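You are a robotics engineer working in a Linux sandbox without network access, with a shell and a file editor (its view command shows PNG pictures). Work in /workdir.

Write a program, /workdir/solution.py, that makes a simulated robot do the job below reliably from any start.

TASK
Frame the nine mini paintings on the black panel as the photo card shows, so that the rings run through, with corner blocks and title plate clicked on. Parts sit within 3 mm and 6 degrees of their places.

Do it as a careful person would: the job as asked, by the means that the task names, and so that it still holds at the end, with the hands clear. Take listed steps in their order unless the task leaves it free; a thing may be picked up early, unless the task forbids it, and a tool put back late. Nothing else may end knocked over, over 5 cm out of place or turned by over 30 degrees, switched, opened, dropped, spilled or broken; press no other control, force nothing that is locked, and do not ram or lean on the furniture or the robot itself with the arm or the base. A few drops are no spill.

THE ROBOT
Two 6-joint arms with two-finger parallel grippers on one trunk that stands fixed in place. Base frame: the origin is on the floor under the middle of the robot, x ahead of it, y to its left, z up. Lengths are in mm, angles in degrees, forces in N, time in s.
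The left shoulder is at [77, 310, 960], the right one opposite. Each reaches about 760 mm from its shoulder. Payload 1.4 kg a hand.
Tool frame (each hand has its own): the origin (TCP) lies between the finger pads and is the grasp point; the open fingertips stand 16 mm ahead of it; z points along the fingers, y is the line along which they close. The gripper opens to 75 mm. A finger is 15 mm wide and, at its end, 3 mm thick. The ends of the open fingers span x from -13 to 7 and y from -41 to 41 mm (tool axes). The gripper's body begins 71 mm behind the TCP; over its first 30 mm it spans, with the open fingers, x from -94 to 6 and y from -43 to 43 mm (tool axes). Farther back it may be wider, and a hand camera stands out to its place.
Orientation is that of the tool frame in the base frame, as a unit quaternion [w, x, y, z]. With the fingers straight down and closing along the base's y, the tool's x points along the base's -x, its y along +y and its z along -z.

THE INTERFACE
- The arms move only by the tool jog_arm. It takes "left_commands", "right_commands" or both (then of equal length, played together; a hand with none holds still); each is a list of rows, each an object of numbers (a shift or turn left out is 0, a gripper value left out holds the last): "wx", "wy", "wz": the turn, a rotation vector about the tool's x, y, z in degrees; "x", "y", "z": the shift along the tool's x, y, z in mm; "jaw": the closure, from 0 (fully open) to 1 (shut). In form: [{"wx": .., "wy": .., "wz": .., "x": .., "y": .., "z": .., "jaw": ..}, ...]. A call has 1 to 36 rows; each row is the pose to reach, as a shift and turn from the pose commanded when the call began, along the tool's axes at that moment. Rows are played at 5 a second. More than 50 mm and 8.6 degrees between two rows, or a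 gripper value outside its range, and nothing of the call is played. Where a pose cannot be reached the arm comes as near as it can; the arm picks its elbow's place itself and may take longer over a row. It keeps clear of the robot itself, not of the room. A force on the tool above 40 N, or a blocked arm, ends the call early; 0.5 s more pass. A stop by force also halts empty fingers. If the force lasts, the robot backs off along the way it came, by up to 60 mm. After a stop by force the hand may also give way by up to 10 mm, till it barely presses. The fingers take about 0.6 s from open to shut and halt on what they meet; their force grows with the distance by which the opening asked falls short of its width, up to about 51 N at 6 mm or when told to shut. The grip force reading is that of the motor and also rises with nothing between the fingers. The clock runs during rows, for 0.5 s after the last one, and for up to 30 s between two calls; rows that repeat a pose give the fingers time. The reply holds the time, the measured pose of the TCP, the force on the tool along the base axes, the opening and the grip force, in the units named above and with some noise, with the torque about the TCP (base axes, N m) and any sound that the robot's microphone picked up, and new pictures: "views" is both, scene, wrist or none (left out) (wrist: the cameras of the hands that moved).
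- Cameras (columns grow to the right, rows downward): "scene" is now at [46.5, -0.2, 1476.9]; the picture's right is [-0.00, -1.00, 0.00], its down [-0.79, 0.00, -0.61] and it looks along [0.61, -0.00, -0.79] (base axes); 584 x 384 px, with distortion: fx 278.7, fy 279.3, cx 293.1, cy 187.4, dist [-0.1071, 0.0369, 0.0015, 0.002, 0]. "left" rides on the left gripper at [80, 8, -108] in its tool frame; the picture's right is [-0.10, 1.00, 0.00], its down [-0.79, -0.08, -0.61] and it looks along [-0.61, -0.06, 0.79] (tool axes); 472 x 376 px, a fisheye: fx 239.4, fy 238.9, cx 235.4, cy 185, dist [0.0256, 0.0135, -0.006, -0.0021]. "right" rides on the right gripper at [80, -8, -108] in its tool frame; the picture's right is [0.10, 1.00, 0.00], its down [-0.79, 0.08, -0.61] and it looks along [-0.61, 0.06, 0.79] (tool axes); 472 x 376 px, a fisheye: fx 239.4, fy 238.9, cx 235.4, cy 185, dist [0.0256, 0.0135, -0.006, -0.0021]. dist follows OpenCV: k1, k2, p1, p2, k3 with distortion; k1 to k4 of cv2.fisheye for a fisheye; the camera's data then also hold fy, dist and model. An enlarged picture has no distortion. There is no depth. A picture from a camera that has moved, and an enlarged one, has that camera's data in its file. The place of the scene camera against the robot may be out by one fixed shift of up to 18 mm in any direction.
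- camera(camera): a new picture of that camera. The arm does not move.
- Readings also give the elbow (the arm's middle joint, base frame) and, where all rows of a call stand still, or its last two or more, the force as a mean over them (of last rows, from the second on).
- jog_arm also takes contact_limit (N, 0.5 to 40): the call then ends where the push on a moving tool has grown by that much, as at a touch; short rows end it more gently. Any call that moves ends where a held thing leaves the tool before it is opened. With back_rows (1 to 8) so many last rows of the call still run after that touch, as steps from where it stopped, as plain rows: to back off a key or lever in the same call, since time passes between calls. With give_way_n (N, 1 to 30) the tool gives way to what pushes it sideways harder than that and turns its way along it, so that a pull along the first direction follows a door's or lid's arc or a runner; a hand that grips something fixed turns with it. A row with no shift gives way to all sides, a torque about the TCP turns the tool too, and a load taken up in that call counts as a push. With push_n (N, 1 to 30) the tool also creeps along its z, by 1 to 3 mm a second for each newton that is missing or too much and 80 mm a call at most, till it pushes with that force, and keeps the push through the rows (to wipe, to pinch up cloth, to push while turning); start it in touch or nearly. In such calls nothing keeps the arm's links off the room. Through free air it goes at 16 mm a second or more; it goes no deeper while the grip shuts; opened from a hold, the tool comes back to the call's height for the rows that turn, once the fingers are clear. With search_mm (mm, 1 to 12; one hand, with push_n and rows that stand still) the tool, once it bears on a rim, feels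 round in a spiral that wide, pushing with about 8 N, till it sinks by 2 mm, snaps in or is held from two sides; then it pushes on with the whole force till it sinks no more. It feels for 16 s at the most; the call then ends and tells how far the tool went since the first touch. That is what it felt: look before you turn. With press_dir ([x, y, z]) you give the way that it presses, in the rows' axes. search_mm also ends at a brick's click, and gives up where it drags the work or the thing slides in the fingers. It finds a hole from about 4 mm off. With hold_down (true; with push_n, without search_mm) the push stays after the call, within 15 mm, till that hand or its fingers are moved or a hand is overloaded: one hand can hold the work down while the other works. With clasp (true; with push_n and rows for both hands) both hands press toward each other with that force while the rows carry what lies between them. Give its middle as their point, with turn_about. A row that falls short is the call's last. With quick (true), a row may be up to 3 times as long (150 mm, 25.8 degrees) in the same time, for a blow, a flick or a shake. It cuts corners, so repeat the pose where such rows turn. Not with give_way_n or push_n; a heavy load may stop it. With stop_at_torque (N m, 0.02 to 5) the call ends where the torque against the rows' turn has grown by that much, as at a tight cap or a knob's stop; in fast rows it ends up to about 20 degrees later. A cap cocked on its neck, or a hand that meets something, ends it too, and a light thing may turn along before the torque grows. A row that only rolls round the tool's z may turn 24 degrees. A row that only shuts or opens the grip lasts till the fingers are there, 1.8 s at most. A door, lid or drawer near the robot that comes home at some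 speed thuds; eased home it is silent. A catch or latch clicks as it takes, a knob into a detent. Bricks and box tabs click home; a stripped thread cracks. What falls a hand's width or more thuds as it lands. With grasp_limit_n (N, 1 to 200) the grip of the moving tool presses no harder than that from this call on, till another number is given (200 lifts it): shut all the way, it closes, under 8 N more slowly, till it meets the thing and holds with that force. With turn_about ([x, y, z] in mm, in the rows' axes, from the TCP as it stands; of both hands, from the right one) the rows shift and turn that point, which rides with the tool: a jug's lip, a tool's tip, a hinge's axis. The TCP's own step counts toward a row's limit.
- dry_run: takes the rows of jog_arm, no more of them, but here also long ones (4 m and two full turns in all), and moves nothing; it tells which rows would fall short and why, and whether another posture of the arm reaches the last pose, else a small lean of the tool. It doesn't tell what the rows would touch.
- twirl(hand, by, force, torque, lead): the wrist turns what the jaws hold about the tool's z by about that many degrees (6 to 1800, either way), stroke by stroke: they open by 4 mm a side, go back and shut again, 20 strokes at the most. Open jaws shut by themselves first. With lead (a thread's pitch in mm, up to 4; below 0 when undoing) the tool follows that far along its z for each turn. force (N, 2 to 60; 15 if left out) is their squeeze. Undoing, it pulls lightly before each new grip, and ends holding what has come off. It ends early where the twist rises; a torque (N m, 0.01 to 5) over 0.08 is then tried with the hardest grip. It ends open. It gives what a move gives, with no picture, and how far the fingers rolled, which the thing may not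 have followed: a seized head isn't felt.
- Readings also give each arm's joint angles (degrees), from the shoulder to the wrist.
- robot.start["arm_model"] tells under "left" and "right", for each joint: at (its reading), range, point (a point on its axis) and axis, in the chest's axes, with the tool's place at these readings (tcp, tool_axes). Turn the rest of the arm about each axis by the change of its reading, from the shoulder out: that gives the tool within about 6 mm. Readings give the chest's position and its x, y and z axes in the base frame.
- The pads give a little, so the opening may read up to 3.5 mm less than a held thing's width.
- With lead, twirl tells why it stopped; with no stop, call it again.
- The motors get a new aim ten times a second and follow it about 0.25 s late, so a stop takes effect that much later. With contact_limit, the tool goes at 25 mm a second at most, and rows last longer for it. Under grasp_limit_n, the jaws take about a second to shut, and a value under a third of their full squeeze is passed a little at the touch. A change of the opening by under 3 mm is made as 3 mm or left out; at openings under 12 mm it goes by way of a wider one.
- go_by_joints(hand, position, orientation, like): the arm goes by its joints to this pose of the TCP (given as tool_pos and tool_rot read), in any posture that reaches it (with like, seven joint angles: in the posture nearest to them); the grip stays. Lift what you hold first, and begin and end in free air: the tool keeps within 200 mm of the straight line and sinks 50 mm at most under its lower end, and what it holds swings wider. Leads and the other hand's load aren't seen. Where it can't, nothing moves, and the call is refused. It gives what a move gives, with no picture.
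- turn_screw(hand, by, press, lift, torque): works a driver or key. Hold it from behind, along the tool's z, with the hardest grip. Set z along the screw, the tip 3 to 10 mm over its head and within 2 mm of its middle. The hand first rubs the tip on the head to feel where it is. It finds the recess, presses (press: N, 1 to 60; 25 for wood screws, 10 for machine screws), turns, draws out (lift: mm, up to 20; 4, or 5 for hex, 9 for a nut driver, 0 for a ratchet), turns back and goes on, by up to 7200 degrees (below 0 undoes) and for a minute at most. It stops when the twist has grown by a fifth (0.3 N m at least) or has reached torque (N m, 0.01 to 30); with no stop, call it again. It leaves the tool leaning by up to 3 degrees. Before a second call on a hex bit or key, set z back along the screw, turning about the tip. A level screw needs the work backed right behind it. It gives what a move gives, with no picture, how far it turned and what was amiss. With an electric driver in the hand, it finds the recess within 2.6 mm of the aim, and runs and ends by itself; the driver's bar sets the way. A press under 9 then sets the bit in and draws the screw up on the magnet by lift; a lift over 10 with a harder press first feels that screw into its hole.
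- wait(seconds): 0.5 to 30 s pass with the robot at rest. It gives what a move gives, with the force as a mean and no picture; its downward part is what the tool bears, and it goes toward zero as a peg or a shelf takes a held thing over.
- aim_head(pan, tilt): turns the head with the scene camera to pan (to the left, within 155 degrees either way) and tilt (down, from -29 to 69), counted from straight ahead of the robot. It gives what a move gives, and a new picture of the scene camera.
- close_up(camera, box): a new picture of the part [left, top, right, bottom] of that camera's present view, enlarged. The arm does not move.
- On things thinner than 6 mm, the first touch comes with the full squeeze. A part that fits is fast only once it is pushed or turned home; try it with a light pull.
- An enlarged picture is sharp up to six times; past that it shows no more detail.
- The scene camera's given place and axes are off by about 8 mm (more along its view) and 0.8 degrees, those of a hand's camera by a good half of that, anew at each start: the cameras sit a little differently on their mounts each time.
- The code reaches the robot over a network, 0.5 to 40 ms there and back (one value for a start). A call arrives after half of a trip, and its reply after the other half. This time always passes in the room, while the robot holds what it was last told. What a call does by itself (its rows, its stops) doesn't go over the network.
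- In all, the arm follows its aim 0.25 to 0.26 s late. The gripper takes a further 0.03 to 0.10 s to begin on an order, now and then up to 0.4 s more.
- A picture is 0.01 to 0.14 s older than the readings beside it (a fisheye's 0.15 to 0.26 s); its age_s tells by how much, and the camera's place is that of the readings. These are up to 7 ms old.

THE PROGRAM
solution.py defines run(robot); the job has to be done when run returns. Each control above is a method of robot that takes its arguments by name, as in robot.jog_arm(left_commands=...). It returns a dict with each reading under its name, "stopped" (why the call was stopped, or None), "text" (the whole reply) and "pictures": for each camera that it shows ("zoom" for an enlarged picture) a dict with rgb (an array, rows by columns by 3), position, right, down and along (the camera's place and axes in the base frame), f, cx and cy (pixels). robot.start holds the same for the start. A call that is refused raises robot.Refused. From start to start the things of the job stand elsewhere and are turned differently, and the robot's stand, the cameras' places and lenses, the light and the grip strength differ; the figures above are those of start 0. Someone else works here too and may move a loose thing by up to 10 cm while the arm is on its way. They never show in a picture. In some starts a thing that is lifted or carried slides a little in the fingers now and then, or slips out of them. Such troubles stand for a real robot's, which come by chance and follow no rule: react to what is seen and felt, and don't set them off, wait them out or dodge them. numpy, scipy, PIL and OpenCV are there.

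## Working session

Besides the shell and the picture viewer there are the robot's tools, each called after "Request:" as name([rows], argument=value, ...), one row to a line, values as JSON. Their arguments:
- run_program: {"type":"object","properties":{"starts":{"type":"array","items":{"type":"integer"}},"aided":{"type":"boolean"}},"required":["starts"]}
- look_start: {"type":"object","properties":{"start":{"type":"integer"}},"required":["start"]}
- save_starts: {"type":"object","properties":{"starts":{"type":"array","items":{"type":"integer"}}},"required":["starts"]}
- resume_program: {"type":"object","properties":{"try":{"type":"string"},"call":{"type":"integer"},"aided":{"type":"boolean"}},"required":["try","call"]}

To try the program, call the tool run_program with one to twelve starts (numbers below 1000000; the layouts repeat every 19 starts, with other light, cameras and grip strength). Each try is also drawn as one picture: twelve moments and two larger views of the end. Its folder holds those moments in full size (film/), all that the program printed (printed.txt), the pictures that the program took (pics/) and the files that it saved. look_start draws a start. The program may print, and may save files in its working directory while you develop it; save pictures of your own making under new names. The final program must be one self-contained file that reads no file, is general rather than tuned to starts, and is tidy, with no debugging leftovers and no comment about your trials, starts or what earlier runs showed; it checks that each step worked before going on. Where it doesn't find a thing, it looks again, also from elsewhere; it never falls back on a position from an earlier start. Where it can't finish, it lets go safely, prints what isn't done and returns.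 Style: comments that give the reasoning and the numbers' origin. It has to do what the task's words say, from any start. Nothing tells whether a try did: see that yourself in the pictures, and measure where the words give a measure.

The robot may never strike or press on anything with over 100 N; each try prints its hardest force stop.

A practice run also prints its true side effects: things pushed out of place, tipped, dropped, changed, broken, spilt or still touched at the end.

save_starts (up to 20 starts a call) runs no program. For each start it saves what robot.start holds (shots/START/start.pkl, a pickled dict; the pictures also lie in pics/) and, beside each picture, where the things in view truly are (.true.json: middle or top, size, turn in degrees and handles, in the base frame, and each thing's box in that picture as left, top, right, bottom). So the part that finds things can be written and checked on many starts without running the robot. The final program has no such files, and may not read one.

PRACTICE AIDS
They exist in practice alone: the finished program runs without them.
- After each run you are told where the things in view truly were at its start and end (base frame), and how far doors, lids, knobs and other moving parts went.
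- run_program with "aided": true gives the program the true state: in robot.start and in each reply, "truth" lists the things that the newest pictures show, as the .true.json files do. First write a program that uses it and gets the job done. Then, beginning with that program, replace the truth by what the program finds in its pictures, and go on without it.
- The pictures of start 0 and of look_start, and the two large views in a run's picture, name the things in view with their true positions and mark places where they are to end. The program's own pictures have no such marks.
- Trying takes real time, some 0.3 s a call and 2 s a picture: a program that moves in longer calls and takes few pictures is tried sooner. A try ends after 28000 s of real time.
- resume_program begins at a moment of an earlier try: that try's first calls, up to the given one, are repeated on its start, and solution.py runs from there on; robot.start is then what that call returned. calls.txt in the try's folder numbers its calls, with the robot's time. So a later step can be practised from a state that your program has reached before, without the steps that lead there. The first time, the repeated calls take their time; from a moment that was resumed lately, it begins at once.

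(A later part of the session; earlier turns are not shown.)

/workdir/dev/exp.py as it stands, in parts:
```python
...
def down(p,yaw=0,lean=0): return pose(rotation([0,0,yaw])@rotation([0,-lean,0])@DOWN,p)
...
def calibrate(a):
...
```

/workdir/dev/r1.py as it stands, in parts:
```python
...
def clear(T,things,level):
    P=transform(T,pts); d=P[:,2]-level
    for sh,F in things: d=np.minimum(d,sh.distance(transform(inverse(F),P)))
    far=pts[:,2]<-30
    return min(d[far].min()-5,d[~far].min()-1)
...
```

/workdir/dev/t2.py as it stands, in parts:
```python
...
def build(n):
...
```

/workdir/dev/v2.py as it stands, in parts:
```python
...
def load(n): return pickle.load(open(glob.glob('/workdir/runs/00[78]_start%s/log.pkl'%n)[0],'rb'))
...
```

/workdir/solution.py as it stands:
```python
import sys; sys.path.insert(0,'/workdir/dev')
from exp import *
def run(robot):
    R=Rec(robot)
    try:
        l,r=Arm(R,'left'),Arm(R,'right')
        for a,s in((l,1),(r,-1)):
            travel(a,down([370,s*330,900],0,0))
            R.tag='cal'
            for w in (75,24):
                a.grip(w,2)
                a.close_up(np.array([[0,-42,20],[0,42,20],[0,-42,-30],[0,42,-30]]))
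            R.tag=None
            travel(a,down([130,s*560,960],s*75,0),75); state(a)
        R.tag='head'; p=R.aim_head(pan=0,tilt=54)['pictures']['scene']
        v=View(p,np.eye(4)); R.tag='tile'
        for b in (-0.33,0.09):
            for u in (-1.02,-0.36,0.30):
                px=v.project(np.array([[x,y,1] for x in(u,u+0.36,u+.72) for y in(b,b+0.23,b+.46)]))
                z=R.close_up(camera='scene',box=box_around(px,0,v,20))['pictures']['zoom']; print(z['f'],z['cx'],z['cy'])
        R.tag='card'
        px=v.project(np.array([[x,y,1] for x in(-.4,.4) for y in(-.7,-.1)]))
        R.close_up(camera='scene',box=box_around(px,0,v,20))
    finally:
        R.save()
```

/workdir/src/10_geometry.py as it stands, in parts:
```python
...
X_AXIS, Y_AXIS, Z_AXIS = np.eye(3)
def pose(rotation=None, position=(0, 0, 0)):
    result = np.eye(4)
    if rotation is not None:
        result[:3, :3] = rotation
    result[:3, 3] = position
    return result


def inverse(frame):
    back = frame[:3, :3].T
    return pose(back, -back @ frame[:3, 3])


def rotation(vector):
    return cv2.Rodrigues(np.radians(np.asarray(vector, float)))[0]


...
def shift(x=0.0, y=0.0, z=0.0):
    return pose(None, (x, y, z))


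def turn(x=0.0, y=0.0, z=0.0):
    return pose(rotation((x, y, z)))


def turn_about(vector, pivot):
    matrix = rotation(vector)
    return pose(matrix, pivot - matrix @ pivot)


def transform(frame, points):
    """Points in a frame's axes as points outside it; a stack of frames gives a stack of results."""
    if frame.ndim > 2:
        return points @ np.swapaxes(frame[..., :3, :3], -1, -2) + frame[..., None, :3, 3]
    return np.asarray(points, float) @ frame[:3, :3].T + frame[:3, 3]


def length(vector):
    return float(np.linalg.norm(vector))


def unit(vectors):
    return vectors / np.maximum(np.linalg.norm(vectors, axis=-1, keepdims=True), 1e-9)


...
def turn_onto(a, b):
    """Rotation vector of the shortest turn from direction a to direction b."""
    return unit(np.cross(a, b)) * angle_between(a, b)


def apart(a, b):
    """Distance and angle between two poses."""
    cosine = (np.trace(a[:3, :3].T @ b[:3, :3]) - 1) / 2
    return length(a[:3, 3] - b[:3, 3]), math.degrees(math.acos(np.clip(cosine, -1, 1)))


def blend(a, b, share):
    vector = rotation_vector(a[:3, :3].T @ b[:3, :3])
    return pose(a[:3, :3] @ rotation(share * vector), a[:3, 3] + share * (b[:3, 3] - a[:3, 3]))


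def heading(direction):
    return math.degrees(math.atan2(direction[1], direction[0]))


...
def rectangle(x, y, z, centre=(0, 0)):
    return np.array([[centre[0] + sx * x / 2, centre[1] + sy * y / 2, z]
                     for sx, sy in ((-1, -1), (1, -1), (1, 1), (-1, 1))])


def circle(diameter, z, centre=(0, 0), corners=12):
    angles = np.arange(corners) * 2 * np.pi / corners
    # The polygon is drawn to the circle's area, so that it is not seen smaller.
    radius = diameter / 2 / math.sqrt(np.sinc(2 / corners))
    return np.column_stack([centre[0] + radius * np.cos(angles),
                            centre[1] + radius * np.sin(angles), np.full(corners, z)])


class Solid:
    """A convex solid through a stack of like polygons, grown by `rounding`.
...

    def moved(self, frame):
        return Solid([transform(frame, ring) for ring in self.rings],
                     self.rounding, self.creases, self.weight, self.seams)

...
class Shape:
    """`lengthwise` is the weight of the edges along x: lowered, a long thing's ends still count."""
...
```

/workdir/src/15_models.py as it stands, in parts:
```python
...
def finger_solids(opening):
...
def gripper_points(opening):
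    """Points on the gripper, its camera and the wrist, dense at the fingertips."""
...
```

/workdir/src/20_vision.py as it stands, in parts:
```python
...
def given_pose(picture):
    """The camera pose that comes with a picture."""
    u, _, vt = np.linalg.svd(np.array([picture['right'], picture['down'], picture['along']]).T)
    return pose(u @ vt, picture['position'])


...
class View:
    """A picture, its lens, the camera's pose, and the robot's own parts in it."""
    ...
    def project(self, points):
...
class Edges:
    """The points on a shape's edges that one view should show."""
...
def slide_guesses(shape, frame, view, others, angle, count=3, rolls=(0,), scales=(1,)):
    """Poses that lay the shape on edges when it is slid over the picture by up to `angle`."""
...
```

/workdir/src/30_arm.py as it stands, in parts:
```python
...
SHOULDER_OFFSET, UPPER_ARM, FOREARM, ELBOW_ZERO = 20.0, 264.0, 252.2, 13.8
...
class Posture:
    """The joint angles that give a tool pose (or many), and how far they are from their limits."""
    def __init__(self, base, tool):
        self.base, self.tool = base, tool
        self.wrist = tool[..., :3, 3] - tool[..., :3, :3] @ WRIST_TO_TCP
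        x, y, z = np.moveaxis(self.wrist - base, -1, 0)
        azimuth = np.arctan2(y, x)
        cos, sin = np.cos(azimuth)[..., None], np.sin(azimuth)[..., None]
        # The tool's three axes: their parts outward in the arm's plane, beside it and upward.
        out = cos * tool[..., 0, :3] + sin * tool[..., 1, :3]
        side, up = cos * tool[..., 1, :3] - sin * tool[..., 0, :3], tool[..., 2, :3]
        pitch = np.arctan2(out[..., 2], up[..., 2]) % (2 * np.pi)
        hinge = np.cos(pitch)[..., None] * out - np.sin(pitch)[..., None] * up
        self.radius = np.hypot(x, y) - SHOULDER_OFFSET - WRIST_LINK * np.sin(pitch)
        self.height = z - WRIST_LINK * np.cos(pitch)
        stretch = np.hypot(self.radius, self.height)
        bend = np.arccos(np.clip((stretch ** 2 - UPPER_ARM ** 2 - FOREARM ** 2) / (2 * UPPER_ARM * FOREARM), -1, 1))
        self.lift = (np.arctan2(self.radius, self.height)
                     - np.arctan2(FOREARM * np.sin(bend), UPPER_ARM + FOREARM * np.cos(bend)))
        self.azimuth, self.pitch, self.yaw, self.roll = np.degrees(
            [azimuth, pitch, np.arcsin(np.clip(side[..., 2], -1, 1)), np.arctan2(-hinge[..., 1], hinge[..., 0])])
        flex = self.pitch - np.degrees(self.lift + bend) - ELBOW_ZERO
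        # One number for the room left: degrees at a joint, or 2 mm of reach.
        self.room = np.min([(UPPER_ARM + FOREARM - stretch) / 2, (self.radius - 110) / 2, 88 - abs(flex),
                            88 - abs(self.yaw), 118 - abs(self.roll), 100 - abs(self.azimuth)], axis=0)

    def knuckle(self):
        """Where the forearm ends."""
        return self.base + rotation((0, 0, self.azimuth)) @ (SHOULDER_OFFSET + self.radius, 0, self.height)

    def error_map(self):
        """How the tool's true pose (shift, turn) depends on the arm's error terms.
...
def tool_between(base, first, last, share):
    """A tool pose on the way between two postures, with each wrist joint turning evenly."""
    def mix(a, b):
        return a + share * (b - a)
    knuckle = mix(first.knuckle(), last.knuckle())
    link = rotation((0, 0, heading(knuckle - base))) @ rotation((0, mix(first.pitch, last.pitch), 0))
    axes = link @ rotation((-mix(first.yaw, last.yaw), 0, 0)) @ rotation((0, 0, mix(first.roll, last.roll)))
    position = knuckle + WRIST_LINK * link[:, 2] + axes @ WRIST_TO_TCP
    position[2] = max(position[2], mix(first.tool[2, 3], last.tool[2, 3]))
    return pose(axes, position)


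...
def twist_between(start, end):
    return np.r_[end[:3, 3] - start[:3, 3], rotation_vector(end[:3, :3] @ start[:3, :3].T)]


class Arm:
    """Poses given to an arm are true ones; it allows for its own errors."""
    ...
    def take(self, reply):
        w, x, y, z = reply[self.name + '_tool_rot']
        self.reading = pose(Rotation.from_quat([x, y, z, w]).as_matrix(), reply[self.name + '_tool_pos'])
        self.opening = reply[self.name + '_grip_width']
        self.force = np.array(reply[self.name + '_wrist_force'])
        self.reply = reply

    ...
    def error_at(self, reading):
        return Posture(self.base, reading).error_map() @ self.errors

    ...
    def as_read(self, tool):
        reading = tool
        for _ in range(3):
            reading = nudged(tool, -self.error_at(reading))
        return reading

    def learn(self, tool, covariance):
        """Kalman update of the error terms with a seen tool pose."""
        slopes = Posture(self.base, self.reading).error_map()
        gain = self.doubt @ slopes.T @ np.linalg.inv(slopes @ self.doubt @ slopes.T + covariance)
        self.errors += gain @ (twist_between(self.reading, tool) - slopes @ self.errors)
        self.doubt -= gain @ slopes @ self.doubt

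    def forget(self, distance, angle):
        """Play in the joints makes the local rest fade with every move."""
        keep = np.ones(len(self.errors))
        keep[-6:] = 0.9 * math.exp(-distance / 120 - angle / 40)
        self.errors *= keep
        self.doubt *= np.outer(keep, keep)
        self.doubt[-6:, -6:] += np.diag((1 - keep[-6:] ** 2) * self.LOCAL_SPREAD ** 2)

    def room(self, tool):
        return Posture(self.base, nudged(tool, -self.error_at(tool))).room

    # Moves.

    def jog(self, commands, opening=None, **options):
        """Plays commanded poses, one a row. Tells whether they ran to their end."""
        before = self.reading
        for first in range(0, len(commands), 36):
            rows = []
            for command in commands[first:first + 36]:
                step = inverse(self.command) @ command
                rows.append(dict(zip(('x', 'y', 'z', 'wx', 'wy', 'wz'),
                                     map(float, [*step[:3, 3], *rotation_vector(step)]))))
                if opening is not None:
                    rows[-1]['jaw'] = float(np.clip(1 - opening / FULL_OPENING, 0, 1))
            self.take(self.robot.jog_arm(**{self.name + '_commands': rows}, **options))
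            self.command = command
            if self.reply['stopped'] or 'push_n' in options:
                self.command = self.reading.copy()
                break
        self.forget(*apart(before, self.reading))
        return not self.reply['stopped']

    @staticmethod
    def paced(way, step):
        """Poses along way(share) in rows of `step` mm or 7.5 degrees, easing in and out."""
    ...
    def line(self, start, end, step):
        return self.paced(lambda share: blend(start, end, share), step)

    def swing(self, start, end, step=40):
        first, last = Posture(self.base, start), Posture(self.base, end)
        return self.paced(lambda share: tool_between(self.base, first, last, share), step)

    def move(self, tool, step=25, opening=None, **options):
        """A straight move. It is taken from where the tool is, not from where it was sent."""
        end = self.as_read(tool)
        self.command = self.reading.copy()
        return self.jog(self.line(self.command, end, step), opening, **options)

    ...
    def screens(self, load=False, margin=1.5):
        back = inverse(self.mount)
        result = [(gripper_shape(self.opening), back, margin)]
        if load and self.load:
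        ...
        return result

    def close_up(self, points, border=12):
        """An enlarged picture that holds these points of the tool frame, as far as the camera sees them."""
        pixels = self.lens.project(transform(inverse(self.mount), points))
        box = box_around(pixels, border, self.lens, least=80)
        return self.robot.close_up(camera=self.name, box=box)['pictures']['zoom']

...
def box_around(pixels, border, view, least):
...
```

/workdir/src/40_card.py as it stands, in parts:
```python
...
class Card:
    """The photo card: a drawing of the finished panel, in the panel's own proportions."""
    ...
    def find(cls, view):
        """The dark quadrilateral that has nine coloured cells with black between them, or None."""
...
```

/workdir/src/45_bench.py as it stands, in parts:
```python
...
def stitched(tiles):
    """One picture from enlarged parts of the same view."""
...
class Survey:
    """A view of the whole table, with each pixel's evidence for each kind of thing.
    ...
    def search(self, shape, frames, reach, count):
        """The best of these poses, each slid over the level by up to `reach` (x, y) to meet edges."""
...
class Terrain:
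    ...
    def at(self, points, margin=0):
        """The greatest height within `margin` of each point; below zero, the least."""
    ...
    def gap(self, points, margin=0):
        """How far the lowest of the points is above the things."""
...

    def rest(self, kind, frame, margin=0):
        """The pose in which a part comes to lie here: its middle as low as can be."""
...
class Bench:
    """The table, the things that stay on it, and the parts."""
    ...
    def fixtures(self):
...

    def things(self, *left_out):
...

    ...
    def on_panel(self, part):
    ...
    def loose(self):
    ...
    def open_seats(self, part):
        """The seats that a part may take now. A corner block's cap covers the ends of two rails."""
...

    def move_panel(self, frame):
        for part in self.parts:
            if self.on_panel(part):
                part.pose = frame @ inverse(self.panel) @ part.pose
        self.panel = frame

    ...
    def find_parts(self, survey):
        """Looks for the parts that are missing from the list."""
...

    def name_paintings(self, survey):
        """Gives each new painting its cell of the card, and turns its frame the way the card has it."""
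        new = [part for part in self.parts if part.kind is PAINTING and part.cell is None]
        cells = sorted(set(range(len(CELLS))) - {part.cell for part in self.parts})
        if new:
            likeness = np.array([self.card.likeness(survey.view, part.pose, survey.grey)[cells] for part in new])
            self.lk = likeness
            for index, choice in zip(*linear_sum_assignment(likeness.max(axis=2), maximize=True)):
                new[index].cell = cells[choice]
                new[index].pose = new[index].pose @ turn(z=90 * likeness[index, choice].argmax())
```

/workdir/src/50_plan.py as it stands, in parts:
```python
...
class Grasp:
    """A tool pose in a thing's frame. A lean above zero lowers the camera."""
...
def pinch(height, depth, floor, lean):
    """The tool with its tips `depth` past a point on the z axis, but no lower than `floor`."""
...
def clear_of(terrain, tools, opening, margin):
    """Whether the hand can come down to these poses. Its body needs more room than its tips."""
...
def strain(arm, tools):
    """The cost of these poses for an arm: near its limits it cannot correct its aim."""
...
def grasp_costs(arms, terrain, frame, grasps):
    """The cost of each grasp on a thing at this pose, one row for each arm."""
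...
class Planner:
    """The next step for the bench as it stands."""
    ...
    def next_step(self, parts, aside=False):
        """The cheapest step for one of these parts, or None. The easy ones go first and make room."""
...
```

```bash
cd /workdir && python3 - <<'E'
p='/workdir/src/30_arm.py'; s=open(p).read()
s=s.replace('''        stretch = np.hypot(self.radius, self.height)
''','''        self.stretch = stretch = np.hypot(self.radius, self.height)
''')
s=s.replace('''    knuckle = mix(first.knuckle(), last.knuckle())
    link = rotation((0, 0, heading(knuckle - base))) @ rotation((0, mix(first.pitch, last.pitch), 0))
''','''    knuckle = mix(first.knuckle(), last.knuckle())
    link = rotation((0, 0, heading(knuckle - base)))
    # The straight way is bent outward where it would pass close by the shoulder.
    knuckle += link[:, 0] * max(0, min(first.radius, last.radius, 260) + SHOULDER_OFFSET - (knuckle - base) @ link[:, 0])
    link = link @ rotation((0, mix(first.pitch, last.pitch), 0))
''')
old=s[s.index('    def learn('):s.index('    def forget(')]
new='''    def spread(self):
        slopes = Posture(self.base, self.reading).error_map()
        return np.sqrt(np.diag(slopes @ self.doubt @ slopes.T))

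    def learn(self, tool, covariance):
        """Kalman update of the error terms with a seen tool pose. Gives the weighted surprise."""
        slopes = Posture(self.base, self.reading).error_map()
        weights = np.linalg.inv(slopes @ self.doubt @ slopes.T + covariance)
        surprise = weights @ (twist_between(self.reading, tool) - slopes @ self.errors)
        self.errors += self.doubt @ slopes.T @ surprise
        self.doubt -= self.doubt @ slopes.T @ weights @ slopes @ self.doubt
        return surprise

'''
s=s.replace(old,new)
old=s[s.index('    def room(self, tool):'):s.index('    # Moves.')]
new='''    def points(self, opening=None):
        """Points on the hand and on what it holds."""
        points = gripper_points(self.opening if opening is None else opening)
        return np.vstack([points, transform(self.hold, self.load.kind.skin)]) if self.load else points

'''
s=s.replace(old,new)
old=s[s.index('    def swing('):s.index('    def move(')]
new='''    def in_reach(self, command):
        posture = Posture(self.base, command)
        excess = max(0.0, posture.stretch - UPPER_ARM - FOREARM + 3)
        return shift(*rotation((0, 0, posture.azimuth))[:, 0] * -excess) @ command

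    def route(self, tool, points, level, retreat=0.0):
        """Commands that take the tool up till its points are above the level, across, and down.

        With `retreat` the crossing is made that much nearer to the shoulder.
        """
        start, end = self.reading, self.as_read(tool)
        level -= min(self.error_at(start)[2], self.error_at(end)[2])

        def raised(command):
            return self.in_reach(shift(z=max(0.0, level - transform(command, points)[:, 2].min())) @ command)

        def drawn_in(command):
            posture = Posture(self.base, command)
            back = np.clip(posture.radius - 300, 0, retreat)
            return shift(*rotation((0, 0, posture.azimuth))[:, 0] * -back) @ command

        first, last = (Posture(self.base, drawn_in(raised(command))) for command in (start, end))
        rows = self.line(start, raised(start), 25) + self.line(raised(start), first.tool, 35)
        rows += self.paced(lambda share: raised(tool_between(self.base, first, last, share)), 30 if self.load else 42)
        return rows + self.line(last.tool, raised(end), 35) + self.line(raised(end), end, 20)

'''
s=s.replace(old,new)
s=s.replace('''        return self.paced(lambda share: blend(start, end, share), step)
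''','''        return [] if max(apart(start, end)) < 0.02 else self.paced(lambda share: blend(start, end, share), step)
''')
s=s.replace('''            self.take(self.robot.jog_arm(**{self.name + '_commands': rows}, **options))
            self.command = command
            if self.reply['stopped'] or 'push_n' in options:
                self.command = self.reading.copy()
                break
        self.forget(*apart(before, self.reading))
        return not self.reply['stopped']
''','''            self.take(self.robot.jog_arm(**{self.name + '_commands': rows}, **options))
            self.command = command
            if self.reply['stopped'] or 'push_n' in options:
                self.command = self.reading.copy()
                break
        self.forget(*apart(before, self.reading))
        return not (commands and self.reply['stopped'])
''')
s=s.replace('''    def close_up(self, points, border=12):''','''    def calibrate(self):
        """The camera sits up to 10 mm off its given place; the fingers in its picture tell where."""
        picture = self.close_up(np.array(list(itertools.product([0], (-42, 42), (-30, 20)))))
        fingers, view = Shape(*finger_solids(self.opening)), View(picture, self.mount)
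        fits = [refine(fingers, guess, [view], [4, 4, 4, 0.4, 0.4, 0.4], pivot=self.mount[:3, 3], prior=np.eye(4))
                for guess in slide_guesses(fingers, np.eye(4), view, (), 5, scales=(0.95, 1, 1.05))]
        fit = max(fits, key=lambda fit: fit.support)
        if fit.support > 0.45:
            self.mount = inverse(fit.pose) @ self.mount
        return fit.support > 0.45

    def close_up(self, points, border=12):''')
open(p,'w').write(s)

p='/workdir/src/45_bench.py'; s=open(p).read()
s=s.replace('''    def move_panel(self, frame):''','''    def assembly(self, *left_out):
        """The panel with what sits on it. The parts have some play, so their edges count less."""
        solids = [solid.moved(part.kind.seats[part.seat], 0.4) for part in self.parts
                  if part.seat is not None and part not in left_out for solid in part.shape.solids]
        return Shape(*PANEL.solids, *solids)

    def move_panel(self, frame):''')
open(p,'w').write(s)
p='/workdir/src/10_geometry.py'; s=open(p).read()
s=s.replace('''    def moved(self, frame):
        return Solid([transform(frame, ring) for ring in self.rings],
                     self.rounding, self.creases, self.weight, self.seams)''','''    def moved(self, frame, weight):
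        return Solid([transform(frame, ring) for ring in self.rings], self.rounding, self.creases, weight, self.seams)''')
open(p,'w').write(s)
E
cat > src/55_head.py <<'E'
# ----------------------------------------------------------------------------
# The head. All places are kept in the frame of its camera, levelled on the panel.
# ----------------------------------------------------------------------------

class Head:
    TILT = 54           # the table's whole depth is then in view, and so is the card
    TABLE_LEVEL = 750   # a first guess at the panel's face, good to 45 mm

    def __init__(self, robot):
        self.robot, self.pan, self.correction = robot, None, np.eye(4)

    def aim(self, pan):
        if pan != self.pan:
            self.pan, self.picture = pan, self.robot.aim_head(pan=pan, tilt=self.TILT)['pictures']['scene']

    def view(self, picture):
        return View(picture, given_pose(picture) @ self.correction)

    def enlarged(self, points, border=0):
        view = self.view(self.picture)
        box = box_around(view.project(points), border, view, least=40)
        return self.robot.close_up(camera='scene', box=box)['pictures']['zoom']

    def survey(self, level, pan=0):
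        """The table in six enlarged tiles, which show three times as much detail as the plain picture."""
        self.aim(pan)
        camera = self.view(self.picture).camera
        tiles = [self.enlarged(transform(camera, 500 * (rectangle(0.72, 0.46, 1, (x, y)))))
                 for y in (-0.1, 0.32) for x in (-0.66, 0, 0.66)]
        return Survey(self.view(stitched(tiles)), level)

    def read_card(self):
        """The card, found in the plain picture and read from an enlarged one; or None."""
        picture = self.robot.camera(camera='scene')['pictures']['scene']
        lens = np.array([[picture['f'], 0, picture['cx']], [0, picture['f'], picture['cy']], [0, 0, 1]])
        straight = cv2.undistort(picture['rgb'], lens, np.array(picture['dist']))
        rough = Card.find(self.view(dict(picture, rgb=straight, model=None)))
        return rough and (Card.find(self.view(self.enlarged(transform(rough.frame, Card.DRAWING), 10))) or rough)

    def first_look(self):
        """The bench with its parts. If the panel or the card is not seen ahead, the head turns."""
        for pan in (0, 20, -20):
            survey = self.survey(self.TABLE_LEVEL, pan)
            fit = find_panel(survey, PANEL, self.TABLE_LEVEL, 45)
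            if fit.support < 0.5:
                continue
            camera = survey.view.camera
            righting = turn_about(turn_onto(fit.pose[:3, 2], Z_AXIS), camera[:3, 3])
            self.correction = self.correction @ inverse(camera) @ righting @ camera
            survey.view.camera = righting @ camera
            card = self.read_card()
            if card:
                bench = Bench(survey, righting @ fit.pose, card)
                bench.find_parts(survey)
                return bench
        return None
E
cat > src/60_hands.py <<'E'
# ----------------------------------------------------------------------------
# The work of one hand. It looks before and after each step.
# ----------------------------------------------------------------------------

CRUISE = 64.0   # over the table: 17 mm above the tallest thing, and no hard fall for a part that slips


class Trouble(Exception):
    """A step has not worked. The table is looked over and the work is planned anew."""


def upright(position, yaw=0.0):
    """The tool with its fingers down and its camera facing along `yaw`."""
    return shift(*position) @ turn(z=yaw) @ turn(y=180)


class Hand:
    # How far a thing may be from where it was last seen: three shifts, three turns.
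    PANEL_DOUBT = np.array([0.7, 0.7, 0.05, 0.02, 0.02, 0.2])
    PART_DOUBT = np.array([3.0, 3.0, 0.5, 0.3, 0.3, 3.0])
    LEANING_DOUBT = np.array([3.0, 3.0, 2.5, 4.0, 4.0, 3.0])

    def __init__(self, robot, name):
        self.arm, self.side = Arm(robot, name), 1 if name == 'left' else -1
        self.bench, self.parked = None, False

    # Getting about.

    def travel(self, tool, opening=None):
        arm, self.parked = self.arm, False
        points = arm.points(max(arm.opening, opening or 0))
        rows = arm.route(tool, points, self.bench.level + CRUISE if self.bench else 0)
        if self.bench:
            card, frame = self.bench.stand
            for retreat in (60, 120, 200):
                swept = transform(inverse(frame) @ shift(*arm.errors[10:13]) @ np.array(rows), points)
                gaps = card.distance(swept.reshape(-1, 3), 60.0).reshape(len(rows), -1).min(axis=1)
                if gaps.min() > min(25, gaps[0] - 3, gaps[-1] - 3):
                    break
                rows = arm.route(tool, points, self.bench.level + CRUISE, retreat)
        arm.command = arm.reading.copy()
        self.check(arm.jog(rows, opening))

    def move(self, tool, **options):
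        self.check(self.arm.move(tool, **options))

    def check(self, went_through):
        if not went_through:
            raise Trouble(self.arm.reply['stopped'])

    def park(self):
        """Beside the trunk, where the hand hides nothing from the head and is out of the other's way."""
        if not self.parked:
            self.travel(upright(self.arm.base + (70, 260 * self.side, 0), 75 * self.side))
            self.parked = True

    def above(self, tool, gap, opening=None):
        """The pose raised till the hand and its load are `gap` above all that is near them."""
        points = np.vstack([self.arm.points(opening), self.arm.points(0)])
        lack = gap - self.bench.terrain(self.arm.load).gap(transform(tool, points), round(gap * 0.8))
        return shift(z=max(lack, 0)) @ tool

    def lower(self, tool, limit=8):
        """Goes down gently. Tells by how much it falls short. Friction can feign a touch, so it tries again."""
        for _ in range(3):
            before = self.arm.tool()
            arrived = self.arm.move(tool, step=5, contact_limit=limit)
            short = self.arm.tool()[2, 3] - tool[2, 3]
            if arrived or short < 2 or apart(before, self.arm.tool())[0] < 1:
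                break
        return short

    # Looking.

    def locate(self, view, shape, frames, doubt, others):
        """Where a thing is, of which `frames` are the likely poses; None if it is not there.

        What differs from the expected is shared out between the thing's pose and the
        arm's errors, so that the hand is then right against the thing.
        """
        tool = self.arm.tool()
        tcp, lever = tool[:3, 3], np.eye(6)
        lever[:3, 3:] = np.radians(np.cross(np.eye(3), tcp - frames[0][:3, 3])).T
        own = lever @ np.diag(doubt ** 2) @ lever.T
        spread = np.sqrt(self.arm.spread() ** 2 + np.diag(own))
        distance = length(frames[0][:3, 3] - view.camera[:3, 3])
        angle = min(math.degrees(3 * spread[:3].max() / distance) + spread[3:5].max(), 12)
        best = (0.0, None, None)
        for wide in (False, True):
            for frame in frames:
                guesses = [frame]
                if wide:
                    guesses = slide_guesses(shape, frame, view, others, angle, rolls=np.array([-1.3, 0, 1.3]) * spread[5],
                                            scales=1 + np.array([-1.5, 0, 1.5]) * spread[2] / distance)
                for guess in guesses:
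                    fit = refine(shape, guess, [view], 3 * spread, others, pivot=tcp, prior=frame)
                    seen = frame @ inverse(fit.pose) @ tool
                    score = fit.support - 0.004 * ((twist_between(tool, seen) / spread) ** 2).sum()
                    best = max(best, (score, fit, frame), key=lambda item: item[0])
            if best[0] > 0.68:
                break
        score, fit, frame = best
        if score < 0.42:
            return None
        twist = -own @ self.arm.learn(frame @ inverse(fit.pose) @ tool, fit.covariance + own)
        return shift(*twist[:3]) @ turn_about(twist[3:], tcp) @ frame

    def picture_of(self, points, border=12):
        return self.arm.close_up(transform(inverse(self.arm.tool()), points), border)

    def find_part(self, part):
        bench = self.bench
        view = self.arm.view(self.picture_of(transform(part.pose, part.shape.corners), 30))
        ground = bench.terrain(part)
        frames = [ground.rest(part.kind, part.pose, margin) for margin in (-3, 3)]
        leaning = max(apart(*frames)) > 0.1 or np.ptp(ground.at(transform(part.pose, part.kind.skin))) > 0.5
        frames = [part.pose, *frames] if leaning else frames[:1]
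        found = self.locate(view, part.shape, frames, self.LEANING_DOUBT if leaning else self.PART_DOUBT,
                            bench.things(part))
        if found is None:
            raise Trouble(f'the {part} is not where it was')
        part.pose = found
        return view

    def find_panel(self, picture, *left_out, doubt=PANEL_DOUBT):
        bench = self.bench
        others = [(part.shape, part.pose) for part in bench.parts
                  if part is not self.arm.load and (part.seat is None or part in left_out)]
        found = self.locate(self.arm.view(picture, load=True), bench.assembly(*left_out), [bench.panel], doubt,
                            others + bench.fixtures()[1:])
        if found is None:
            raise Trouble('the panel is not where it was')
        bench.move_panel(found)

    def find_load(self, picture):
        """How the part sits in the fingers. They hold its sides; along them it may have slid or swung."""
        arm, part = self.arm, self.arm.load
        view = View(picture, arm.mount, arm.screens())
        pivot = np.array([0, 0, FINGER_TIP - 6])
        fit = refine(part.shape, arm.hold, [view], [1.5, 0.4, 1.5, 0.3, 1.5, 0.3], reaches=(6, 3, 3), pivot=pivot)
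        if fit.support < 0.7:
            guesses = [guess for swing in (-10, -5, 0, 5, 10) for guess in slide_guesses(
                part.shape, turn_about((0, swing, 0), pivot) @ arm.hold, view, (), 4, 1, scales=(0.96, 1, 1.04))]
            others = [refine(part.shape, guess, [view], [8, 0.4, 8, 0.3, 10, 0.3], pivot=pivot, prior=arm.hold)
                      for guess in guesses]
            other = max(others, key=lambda fit: fit.support)
            fit = other if other.support > fit.support + 0.1 else fit
        if fit.support < 0.3:
            raise Trouble(f'the {part} is not seen in the fingers')
        arm.hold = fit.pose

    def get_bearings(self):
        """Finds the camera's place on the hand, and the arm's errors from two views of the panel."""
        arm, middle = self.arm, self.bench.panel[:3, 3]
        for x in (370, 430):
            self.travel(upright((x, arm.base[1], self.bench.level + 160)), FULL_OPENING)
            if arm.calibrate():
                break
        for bearing, height in ((55, 135), (5, 100)):
            yaw = heading(middle - arm.base) - self.side * (bearing - 35)
            place = middle + rotation((0, 0, yaw)) @ (-150, 0, height)
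            place -= unit((place - arm.base) * (1, 1, 0)) * max(0, length((place - arm.base)[:2]) - 440)
            self.travel(upright(place, heading(middle - place)))
            self.find_panel(self.picture_of(transform(self.bench.panel, PANEL.solids[0].corners), 25))

    # Taking and putting.

    def approach(self, place, opening, look):
        """Brings the open fingers down to the pose that place() gives, looking on the way."""
        self.travel(self.above(place(), 18, opening), opening)
        look()
        for _ in range(4):
            self.move(self.above(place(), 5, opening))
            look()
            miss = twist_between(self.arm.tool(), place())
            if length(miss[:2]) < 1.6 and length(miss[3:]) < 2:
                break
        if self.lower(place()) > 3:
            self.arm.move(shift(z=25) @ self.arm.tool())
            raise Trouble('the fingers came down on something')

    def widest(self, terrain, tool, width):
        return min(width + next((spare for spare in (24, 18, 13, 9) if clear_of(terrain, tool, width + spare, 3)), 7),
                   FULL_OPENING)

    def shut(self, width, squeeze):
        """The pads give, so the opening may read up to 3.5 mm under the width."""
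        self.arm.grip(0, 3, grasp_limit_n=squeeze)
        if not -4 < self.arm.opening - width < 2.5:
            self.release()
            raise Trouble('the fingers did not close on the part')

    def pick(self, part, grasp):
        arm = self.arm
        opening = self.widest(self.bench.terrain(part), part.pose @ grasp.frame, grasp.width)
        self.approach(lambda: part.pose @ grasp.frame, opening, lambda: self.find_part(part))
        self.shut(grasp.width, part.kind.squeeze)
        # The closing fingers square the part to themselves and centre it.
        hold = inverse(arm.tool()) @ part.pose
        hold = turn_about(turn_onto(hold[:3, :3] @ grasp.frame[:3, 1], Y_AXIS), Z_AXIS * FINGER_TIP) @ hold
        arm.load, arm.hold = part, shift(y=-transform(hold, grasp.frame[:3, 3])[1]) @ hold
        part.seat = None
        self.move(self.above(arm.tool(), 18), step=12)
        self.find_load(arm.close_up(transform(arm.hold, part.shape.corners), 20))

    def release(self, away=Z_AXIS):
        """Opens by 3 mm a side, which is clear of the neighbours, and draws the fingers off."""
        arm = self.arm
        if arm.load:
            arm.load.pose, arm.load = arm.tool() @ arm.hold, None
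        arm.grip(min(arm.opening + 7, FULL_OPENING), 3)
        arm.move(shift(*22 * away) @ arm.tool(), step=8)

    def set_down(self, goal, rest):
        arm, part = self.arm, self.arm.load
        tipping = apart(goal, rest)[1] > 1
        self.travel(self.above(goal @ inverse(arm.hold), 12))
        self.find_load(arm.close_up(transform(arm.hold, part.shape.corners), 20))
        if self.lower(shift(z=-2) @ goal @ inverse(arm.hold)) > 8:
            raise Trouble('something lies where the part was to go')
        self.release(-arm.tool()[:3, 2] if tipping else Z_AXIS)
        part.pose = rest

    def look_at_seat(self, goal):
        """The held part's pose against its seat, from one picture of both."""
        arm, kind = self.arm, self.arm.load.kind
        around = transform(self.bench.panel @ goal, rectangle(kind.size[0] + 70, kind.size[1] + 70, 0))
        picture = self.picture_of(np.vstack([around, transform(arm.tool() @ arm.hold, kind.shape.corners)]))
        self.find_load(picture)
        self.find_panel(picture)
        return inverse(self.bench.panel @ goal) @ arm.tool() @ arm.hold

    def seat(self, seat, goal):
        arm, part, kind = self.arm, self.arm.load, self.arm.load.kind
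        # A corner block has only half a millimetre between the rails' ends: it comes in from outside.
        outward = np.sign(goal[:3, 3]) * (kind is CORNER)
        final = CORNER_DROP if kind is CORNER else -1.0

        def aim(height, aside=0.5):
            return self.bench.panel @ shift(*(aside * outward + height * Z_AXIS)) @ goal @ inverse(arm.hold)

        self.travel(self.above(aim(0, 4), 18))
        self.look_at_seat(goal)
        for _ in range(4):
            if kind is CORNER:
                self.move(aim(kind.entry + 4, 4), step=12)
                self.look_at_seat(goal)
            for _ in range(7):
                self.move(aim(kind.entry + 3), step=12)
                self.look_at_seat(goal)
                wanted = aim(kind.entry + 3) @ arm.hold
                miss = transform(arm.tool() @ arm.hold, ENTRIES[kind]) - transform(wanted, ENTRIES[kind])
                if np.linalg.norm(miss[:, :2], axis=1).max() < 0.8 and np.ptp(miss[:, 2]) < 1.5:
                    break
            self.lower(aim(final))
            height = transform(self.look_at_seat(goal), ENTRIES[kind])[:, 2].max()
            if height < kind.entry - 2.5:
                break
            self.move(shift(z=5) @ arm.tool())
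        else:
            raise Trouble(f'the {part} does not go onto its seat')
        grip = inverse(arm.hold)
        self.release()
        part.seat, part.pose = seat, self.bench.panel @ goal
        if kind.clicks:
            self.press(part, grip)
        self.inspect(part, goal)

    def press(self, part, grip):
        """Presses a part home with the shut fingertips on the middle of its top."""
        arm = self.arm
        tool = part.pose @ grip
        tips = transform(tool, ((FINGER_FRONT + FINGER[-1][1]) / 2, 0, FINGER_TIP))
        tool = shift(*transform(part.pose, 2 * part.kind.middle) - tips) @ tool
        self.move(shift(z=14) @ tool)
        arm.grip(0, 2, grasp_limit_n=40)
        self.inspect(part, inverse(self.bench.panel) @ part.pose)
        self.move(shift(z=7) @ tool)
        arm.grip(None, 8, push_n=26, press_dir=[float(value) for value in -arm.command[2, :3]])
        arm.move(shift(z=25) @ tool, opening=FULL_OPENING / 2)

    def inspect(self, part, goal):
        """How far a part is off its seat."""
        kind, seat = part.kind, self.bench.panel @ goal
        picture = self.picture_of(transform(seat, np.vstack([rectangle(kind.size[0] + 70, kind.size[1] + 70, 0),
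                                                             kind.shape.corners])))
        self.find_panel(picture, part)
        seat = self.bench.panel @ goal
        fits = [refine(kind.shape, shift(z=height) @ seat, [self.arm.view(picture)], [1, 1, 5, 2, 2, 2],
                       self.bench.things(part), reaches=(5, 3, 3), prior=seat) for height in (0, 3, 6)]
        fit = max(fits, key=lambda fit: fit.support)
        return twist_between(seat, fit.pose), fit.support


# The points of a part that have to meet the pegs or the boss.
ENTRIES = {PAINTING: rectangle(33, 33, 0), RAIL: np.outer((-RAIL_PEGS, RAIL_PEGS), X_AXIS),
           CORNER: rectangle(20, 20, 0), PLATE: np.outer((-PLATE_PEGS, PLATE_PEGS), X_AXIS)}
E
cat >> src/60_hands.py <<'E'
E
python3 - <<'E'
p='/workdir/src/60_hands.py'; s=open(p).read()
s=s.replace('''

# The points of a part that''','''
    def slide_panel(self, station, frame, grasp):
        """Draws the panel along by a pad or a painting at `frame`."""
        arm, bench = self.arm, self.bench

        def look(**doubt):
            self.find_panel(self.picture_of(transform(bench.panel @ frame, rectangle(150, 150, 0))), **doubt)

        self.approach(lambda: bench.panel @ frame @ grasp.frame, grasp.width + 12, look)
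        self.shut(grasp.width, 40)
        hold = inverse(arm.tool()) @ bench.panel
        try:
            self.move(station @ inverse(hold), step=5)
            arm.grip(None, 5)
        finally:
            moved = arm.tool() @ hold
            bench.move_panel(shift(*moved[:2, 3], bench.panel[2, 3]) @ turn(z=heading(moved[:3, 0])))
            self.release()


# The points of a part that''')
open(p,'w').write(s)
E
cat > src/70_job.py <<'E'
# ----------------------------------------------------------------------------
# The job.
# ----------------------------------------------------------------------------

class Job:
    def __init__(self, robot):
        self.head, self.hands = Head(robot), [Hand(robot, name) for name in ('left', 'right')]
        self.arms = [hand.arm for hand in self.hands]
        self.bench = None

    def hand_of(self, arm):
        """That arm's hand, with the other out of its way."""
        for hand in self.hands:
            if hand.arm is not arm:
                hand.park()
        return self.hands[self.arms.index(arm)]

    def park(self):
        for hand in self.hands:
            hand.park()

    def look_over(self):
        self.park()
        self.bench.review(self.head.survey(self.bench.level))

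    def carry_out(self, step):
        hand = self.hand_of(step.arm)
        hand.pick(step.part, step.grasp)
        if step.seat is None:
            hand.set_down(step.goal, step.rest)
        else:
            hand.seat(step.seat, step.goal)

    def slide_panel(self, station):
        """By the pad nearest to a line through the panel's middle, so that it does not swing."""
        bench, terrain = self.bench, self.bench.terrain()
        way, best = unit((station - bench.panel)[:3, 3]), (np.inf,)
        for cell, seat in enumerate(PAINTING.seats):
            if any(part.cell == cell and part.seat is not None for part in bench.parts):
                grasps = [grasp for grasp in GRASPS[PAINTING] if grasp.cost == 0]
            else:
                grasps = [Grasp(turn(z=yaw) @ pinch(-3, 2, -5.5, lean), 41.4, lean) for yaw in range(0, 360, 90)
                          for lean in LEANS]
            lever = transform(bench.panel, seat[:3, 3] + (0, 16, 0)) - bench.panel[:3, 3]
            costs = (grasp_costs(self.arms, terrain, bench.panel @ seat, grasps)
                     + [strain(arm, station @ seat @ np.array([grasp.frame for grasp in grasps])) for arm in self.arms]
                     + abs(np.cross(lever, way)[2]) / 15 - (lever @ way) / 100)
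            arm, index = np.unravel_index(costs.argmin(), costs.shape)
            best = min(best, (costs.min(), self.arms[arm], seat, grasps[index]), key=lambda item: item[0])
        if best[0] == np.inf:
            raise Trouble('no hand reaches the panel')
        self.hand_of(best[1]).slide_panel(station, *best[2:])
        self.look_over()

    def advance(self):
        bench = self.bench
        station, sweep = bench.station()
        if station is not None:
            in_the_way = [part for part in bench.loose() if not bench.on_panel(part)
                          and sweep.distance(transform(part.pose, part.kind.skin)).min() < 2]
            if not in_the_way:
                self.slide_panel(station)
                return True
            step = Planner(bench, self.arms, [(sweep, np.eye(4))]).next_step(in_the_way, aside=True)
        else:
            step = Planner(bench, self.arms).next_step([part for part in bench.loose() if bench.open_seats(part)])
        if step is None:
            return False
        self.carry_out(step)
        return True

    def work(self):
        self.park()
        self.bench = self.head.first_look()
        for hand in self.hands:
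            hand.bench = self.bench
        for arm in self.arms:
            self.hand_of(arm).get_bearings()
        troubles = 0
        while self.bench.loose() and troubles < 4:
            try:
                if not self.advance():
                    break
            except Trouble as trouble:
                print(f'Looking again: {trouble}.')
                troubles += 1
                if any(arm.load for arm in self.arms):
                    break
                self.look_over()
        self.park()


def run(robot):
    Job(robot).work()
E
python3 - <<'E'
p='/workdir/src/45_bench.py'; s=open(p).read()
s=s.replace('''    def name_paintings(''','''    def review(self, survey):
        """Follows the panel, keeps the parts that are still where they were, and looks for the others."""
        assembly = self.assembly()
        fits = [refine(assembly, frame, [survey.view], [10, 10, 0.5, 0.1, 0.1, 3])
                for frame in survey.search(assembly, [self.panel @ turn(z=yaw) for yaw in (-4, -2, 0, 2, 4)], (16, 16), 2)]
        fit = max(fits, key=lambda fit: fit.support, default=Fit(None))
        if fit.support < 0.55:
            fit = find_panel(survey, assembly, self.panel[2, 3], 0)
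        if fit.support > 0.45:
            self.move_panel(shift(*fit.pose[:2, 3], self.panel[2, 3]) @ turn(z=heading(fit.pose[:3, 0])))
        for part in self.loose():
            fit = refine(part.shape, part.pose, [survey.view], [4, 4, 0.5, 0.5, 0.5, 5], self.things(part), (5, 3, 3))
            if self.score(survey, part.kind, fit) > 0.55:
                part.pose = fit.pose
            else:
                self.parts.remove(part)
        self.find_parts(survey)

    def name_paintings(''')
open(p,'w').write(s)
E
cat > dev/dbg.py <<'E'
"""debug wrapper: traces and overlays; solution.py = exec of src + this"""
import os,traceback
np.set_printoptions(suppress=True,linewidth=250,precision=1)
_LOG=[]; _OUT=open('trace.txt','w'); _N=[0]; _T0=time.time()
STD=('clock','left_','right_','left j','right j','chest','head pan')
def _say(*a): print('%4d %5.0f'%(len(_LOG),_CLK[0]),*a,file=_OUT,flush=True)
_CLK=[0]
def _draw(view,items,others=()):
    im=np.ascontiguousarray(view.image[:,:,::-1].astype(np.uint8))
    for shape,frame in items:
        e=Edges(view,shape,frame,[o for o in others if o[1] is not frame],spacing=7)
        for p,r in zip(e.pixels,e.rim):
            cv2.circle(im,tuple(int(v) for v in np.round(p*16)),14,(0,255,0) if r else (255,0,255),-1,cv2.LINE_AA,4)
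    return im
class Rec:
    def __init__(s,robot): s._r=robot; s.start=robot.start; s.Refused=robot.Refused
    def __getattr__(s,n):
        def f(**k):
            r=getattr(s._r,n)(**k); _CLK[0]=r.get('clock',_CLK[0])
            _LOG.append(dict(name=n,args=k,reply={a:b for a,b in r.items() if a!='pictures'}))
            for p in r.get('pictures',{}).values(): p['call']=len(_LOG)
            if n=='jog_arm':
                ex=[l[:150] for l in r['text'].split('\n') if l and not l.startswith(STD)]
                if ex: _say('   !',ex)
            return r
        return f
_FITS=[]; _refine=refine
def refine(shape,frame,views,spread,others=(),*a,**k):
    f=_refine(shape,frame,views,spread,others,*a,**k); _FITS.append((f,shape,views[0],others)); return f
_vinit=View.__init__
def _vi(s,picture,*a,**k): _vinit(s,picture,*a,**k); s.picture=picture
View.__init__=_vi
_CASES=[]
def _wrap(cls,name,before=None,after=None):
    old=getattr(cls,name)
    def f(s,*a,**k):
        c=before(s,*a,**k) if before else None
        r=None
        try: r=old(s,*a,**k); return r
        finally:
            if after: after(s,c,r,*a,**k)
    setattr(cls,name,f)
def _best(tag,near=None):
    if not _FITS: return ''
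    f,shape,view,others=max(_FITS,key=lambda x:x[0].support) if near is None else min(_FITS,key=lambda x:sum(apart(x[0].pose,near)))
    os.makedirs('ov',exist_ok=True)
    cv2.imwrite('ov/%04d_%s.jpg'%(view.picture.get('call',0),tag),_draw(view,[(shape,f.pose)],others))
    _CASES.append(dict(tag=tag,call=view.picture.get('call',0),pic={k:(cv2.imencode('.png',v)[1] if k=='rgb' else v) for k,v in view.picture.items()},camera=view.camera,pose=f.pose,support=f.support,screens=view.screens if False else None,opening=_LOG and {h:[e for e in _LOG if 'left_grip_width' in e['reply']][-1]['reply'][h+'_grip_width'] for h in('left','right')}))
    return 's%.2f n%d/%d'%(f.support,f.count,len(_FITS))
def _clr(*a,**k): _FITS.clear()
def _tag(shape): return next((k.name[:4] for k in KINDS if k.shape is shape),'panel')
def _b_loc(s,view,shape,frames,*a): _FITS.clear(); return inverse(frames[0])@s.arm.tool(),s.arm.tool(),frames[0]
def _a_loc(s,c,r,view,shape,frames,*a):
    _say('  loc',_tag(shape),_best(_tag(shape)),'NONE' if r is None else 'arm %s thing %s'%(twist_between(c[1],s.arm.tool()),twist_between(c[2],r)))
_wrap(Hand,'locate',_b_loc,_a_loc)
def _b_ld(s,p): _FITS.clear(); return s.arm.hold
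_wrap(Hand,'find_load',_b_ld,lambda s,c,r,p:_say('  load',_best('hold'+_tag(s.arm.load.shape),s.arm.hold),twist_between(c,s.arm.hold),'w',s.arm.opening))
_wrap(Hand,'look_at_seat',None,lambda s,c,r,g:r is not None and _say('   seat',twist_between(np.eye(4),r),'F',s.arm.force))
_wrap(Hand,'inspect',None,lambda s,c,r,p,g:(_FITS.__setitem__(slice(None),[f for f in _FITS if f[1] is p.shape]),_say('  INSPECT',p,_best('insp'+_tag(p.shape)),r)))
_wrap(Hand,'lower',None,lambda s,c,r,*a,**k:_say('  lower short',r if r is None else round(r,1),'F',s.arm.force))
_wrap(Hand,'shut',None,lambda s,c,r,w,q:_say('  shut',w,s.arm.opening))
_wrap(Arm,'calibrate',lambda s:(_FITS.clear(),s.mount)[1],lambda s,c,r:_say('mount',s.name,_best('mount'),twist_between(c,s.mount)))
def _b_step(s,st): _say('STEP',st.part,st.part.pose[:3,3],st.arm.name,'cost %.1f lean %d seat'%(st.cost,st.grasp.lean),st.seat,st.goal[:3,3],'real %.0f'%(time.time()-_T0))
_wrap(Job,'carry_out',_b_step)
def _a_sv(s,c,r,survey):
    os.makedirs('ov',exist_ok=True); th=s.things(); cv2.imwrite('ov/%04d_survey.jpg'%len(_LOG),_draw(survey.view,th,th)[0:600,60:1620])
    _say('survey',len(s.parts),'panel',s.panel[:3,3],round(heading(s.panel[:3,0]),1),'edge',s.edge[:3,3])
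_wrap(Bench,'find_parts',None,_a_sv)
_run=run
def run(robot):
    try: _run(Rec(robot))
    except Exception: _say(traceback.format_exc()); raise
    finally:
        pickle.dump(dict(log=_LOG,cases=_CASES),open('log.pkl','wb')); _say('END real %.0f'%(time.time()-_T0))
E
cat > build.sh <<'E'
#!/bin/sh
# ./build.sh      -> final solution.py ; ./build.sh dbg -> with tracing
cd /workdir
python3 - "$@" <<'P'
import glob,sys
s='\n\n'.join(open(f).read().strip('\n')+'\n' for f in sorted(glob.glob('src/*.py')))
if len(sys.argv)>1:
    s+='\n\nimport time,pickle\n'+open('dev/dbg.py').read()
    for f in sys.argv[2:]: s+='\n'+open(f).read()
open('solution.py','w').write(s)
P
E
chmod +x build.sh && ./build.sh dbg && python3 -m pyflakes solution.py 2>&1 | head
```

```text
python3.13: No module named pyflakes
```

Request:
run_program(starts=[41])

```text
start 41: the program ran to its end; ended at 120 s after 103 calls; force stops 0; side effects: none; picture: runs/009_start41/film.png
truly, at the start (base frame, mm): backing panel middle [506.0, -80.0, 754.0], turned -90.0 degrees; mini painting middle [504.0, 136.0, 757.0], turned 15.0 degrees; mini painting middle [344.0, 395.0, 753.0], turned -161.0 degrees; mini painting middle [496.0, 338.0, 757.0], turned -76.0 degrees; mini painting middle [592.0, 111.0, 757.0], turned -37.0 degrees; mini painting middle [359.0, 293.0, 757.0], turned 9.0 degrees; mini painting middle [623.0, 339.0, 754.0], turned 138.0 degrees; mini painting middle [304.0, -64.0, 748.0], turned 140.0 degrees; mini painting middle [380.0, 168.0, 757.0], turned -94.0 degrees; mini painting middle [456.0, 226.0, 757.0], turned 86.0 degrees; frame rail middle [474.0, -256.0, 762.0], turned -2.0 degrees; frame rail middle [532.0, -456.0, 762.0], turned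 7.0 degrees; frame rail middle [470.0, -355.0, 762.0], turned -2.0 degrees; frame rail middle [468.0, -405.0, 762.0], turned -2.0 degrees; corner block middle [326.0, -543.0, 757.0], turned -70.0 degrees; corner block middle [508.0, -553.0, 757.0], turned -11.0 degrees
truly, at the end (base frame, mm): backing panel middle [506.0, -77.0, 754.0], turned -90.0 degrees; mini painting middle [504.0, 136.0, 757.0], turned 15.0 degrees; mini painting middle [344.0, 395.0, 753.0], turned -161.0 degrees; mini painting middle [496.0, 338.0, 757.0], turned -76.0 degrees; mini painting middle [592.0, 111.0, 757.0], turned -37.0 degrees; mini painting middle [359.0, 293.0, 757.0], turned 9.0 degrees; mini painting middle [623.0, 339.0, 754.0], turned 138.0 degrees; mini painting middle [459.0, -13.0, 768.0], turned -91.0 degrees; mini painting middle [380.0, 168.0, 757.0], turned -94.0 degrees; mini painting middle [456.0, 226.0, 757.0], turned 86.0 degrees; frame rail middle [474.0, -256.0, 762.0], turned -2.0 degrees; frame rail middle [532.0, -456.0, 762.0], turned 7.0 degrees; frame rail middle [470.0, -355.0, 762.0], turned -2.0 degrees; frame rail middle [468.0, -405.0, 762.0], turned -2.0 degrees; corner block middle [326.0, -543.0, 757.0], turned -70.0 degrees; corner block middle [508.0, -553.0, 757.0], turned -11.0 degrees
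Looking again: the fingers did not close on the part.
Looking again: the fingers did not close on the part.
Looking again: the fingers did not close on the part.
Looking again: the fingers did not close on the part.
```

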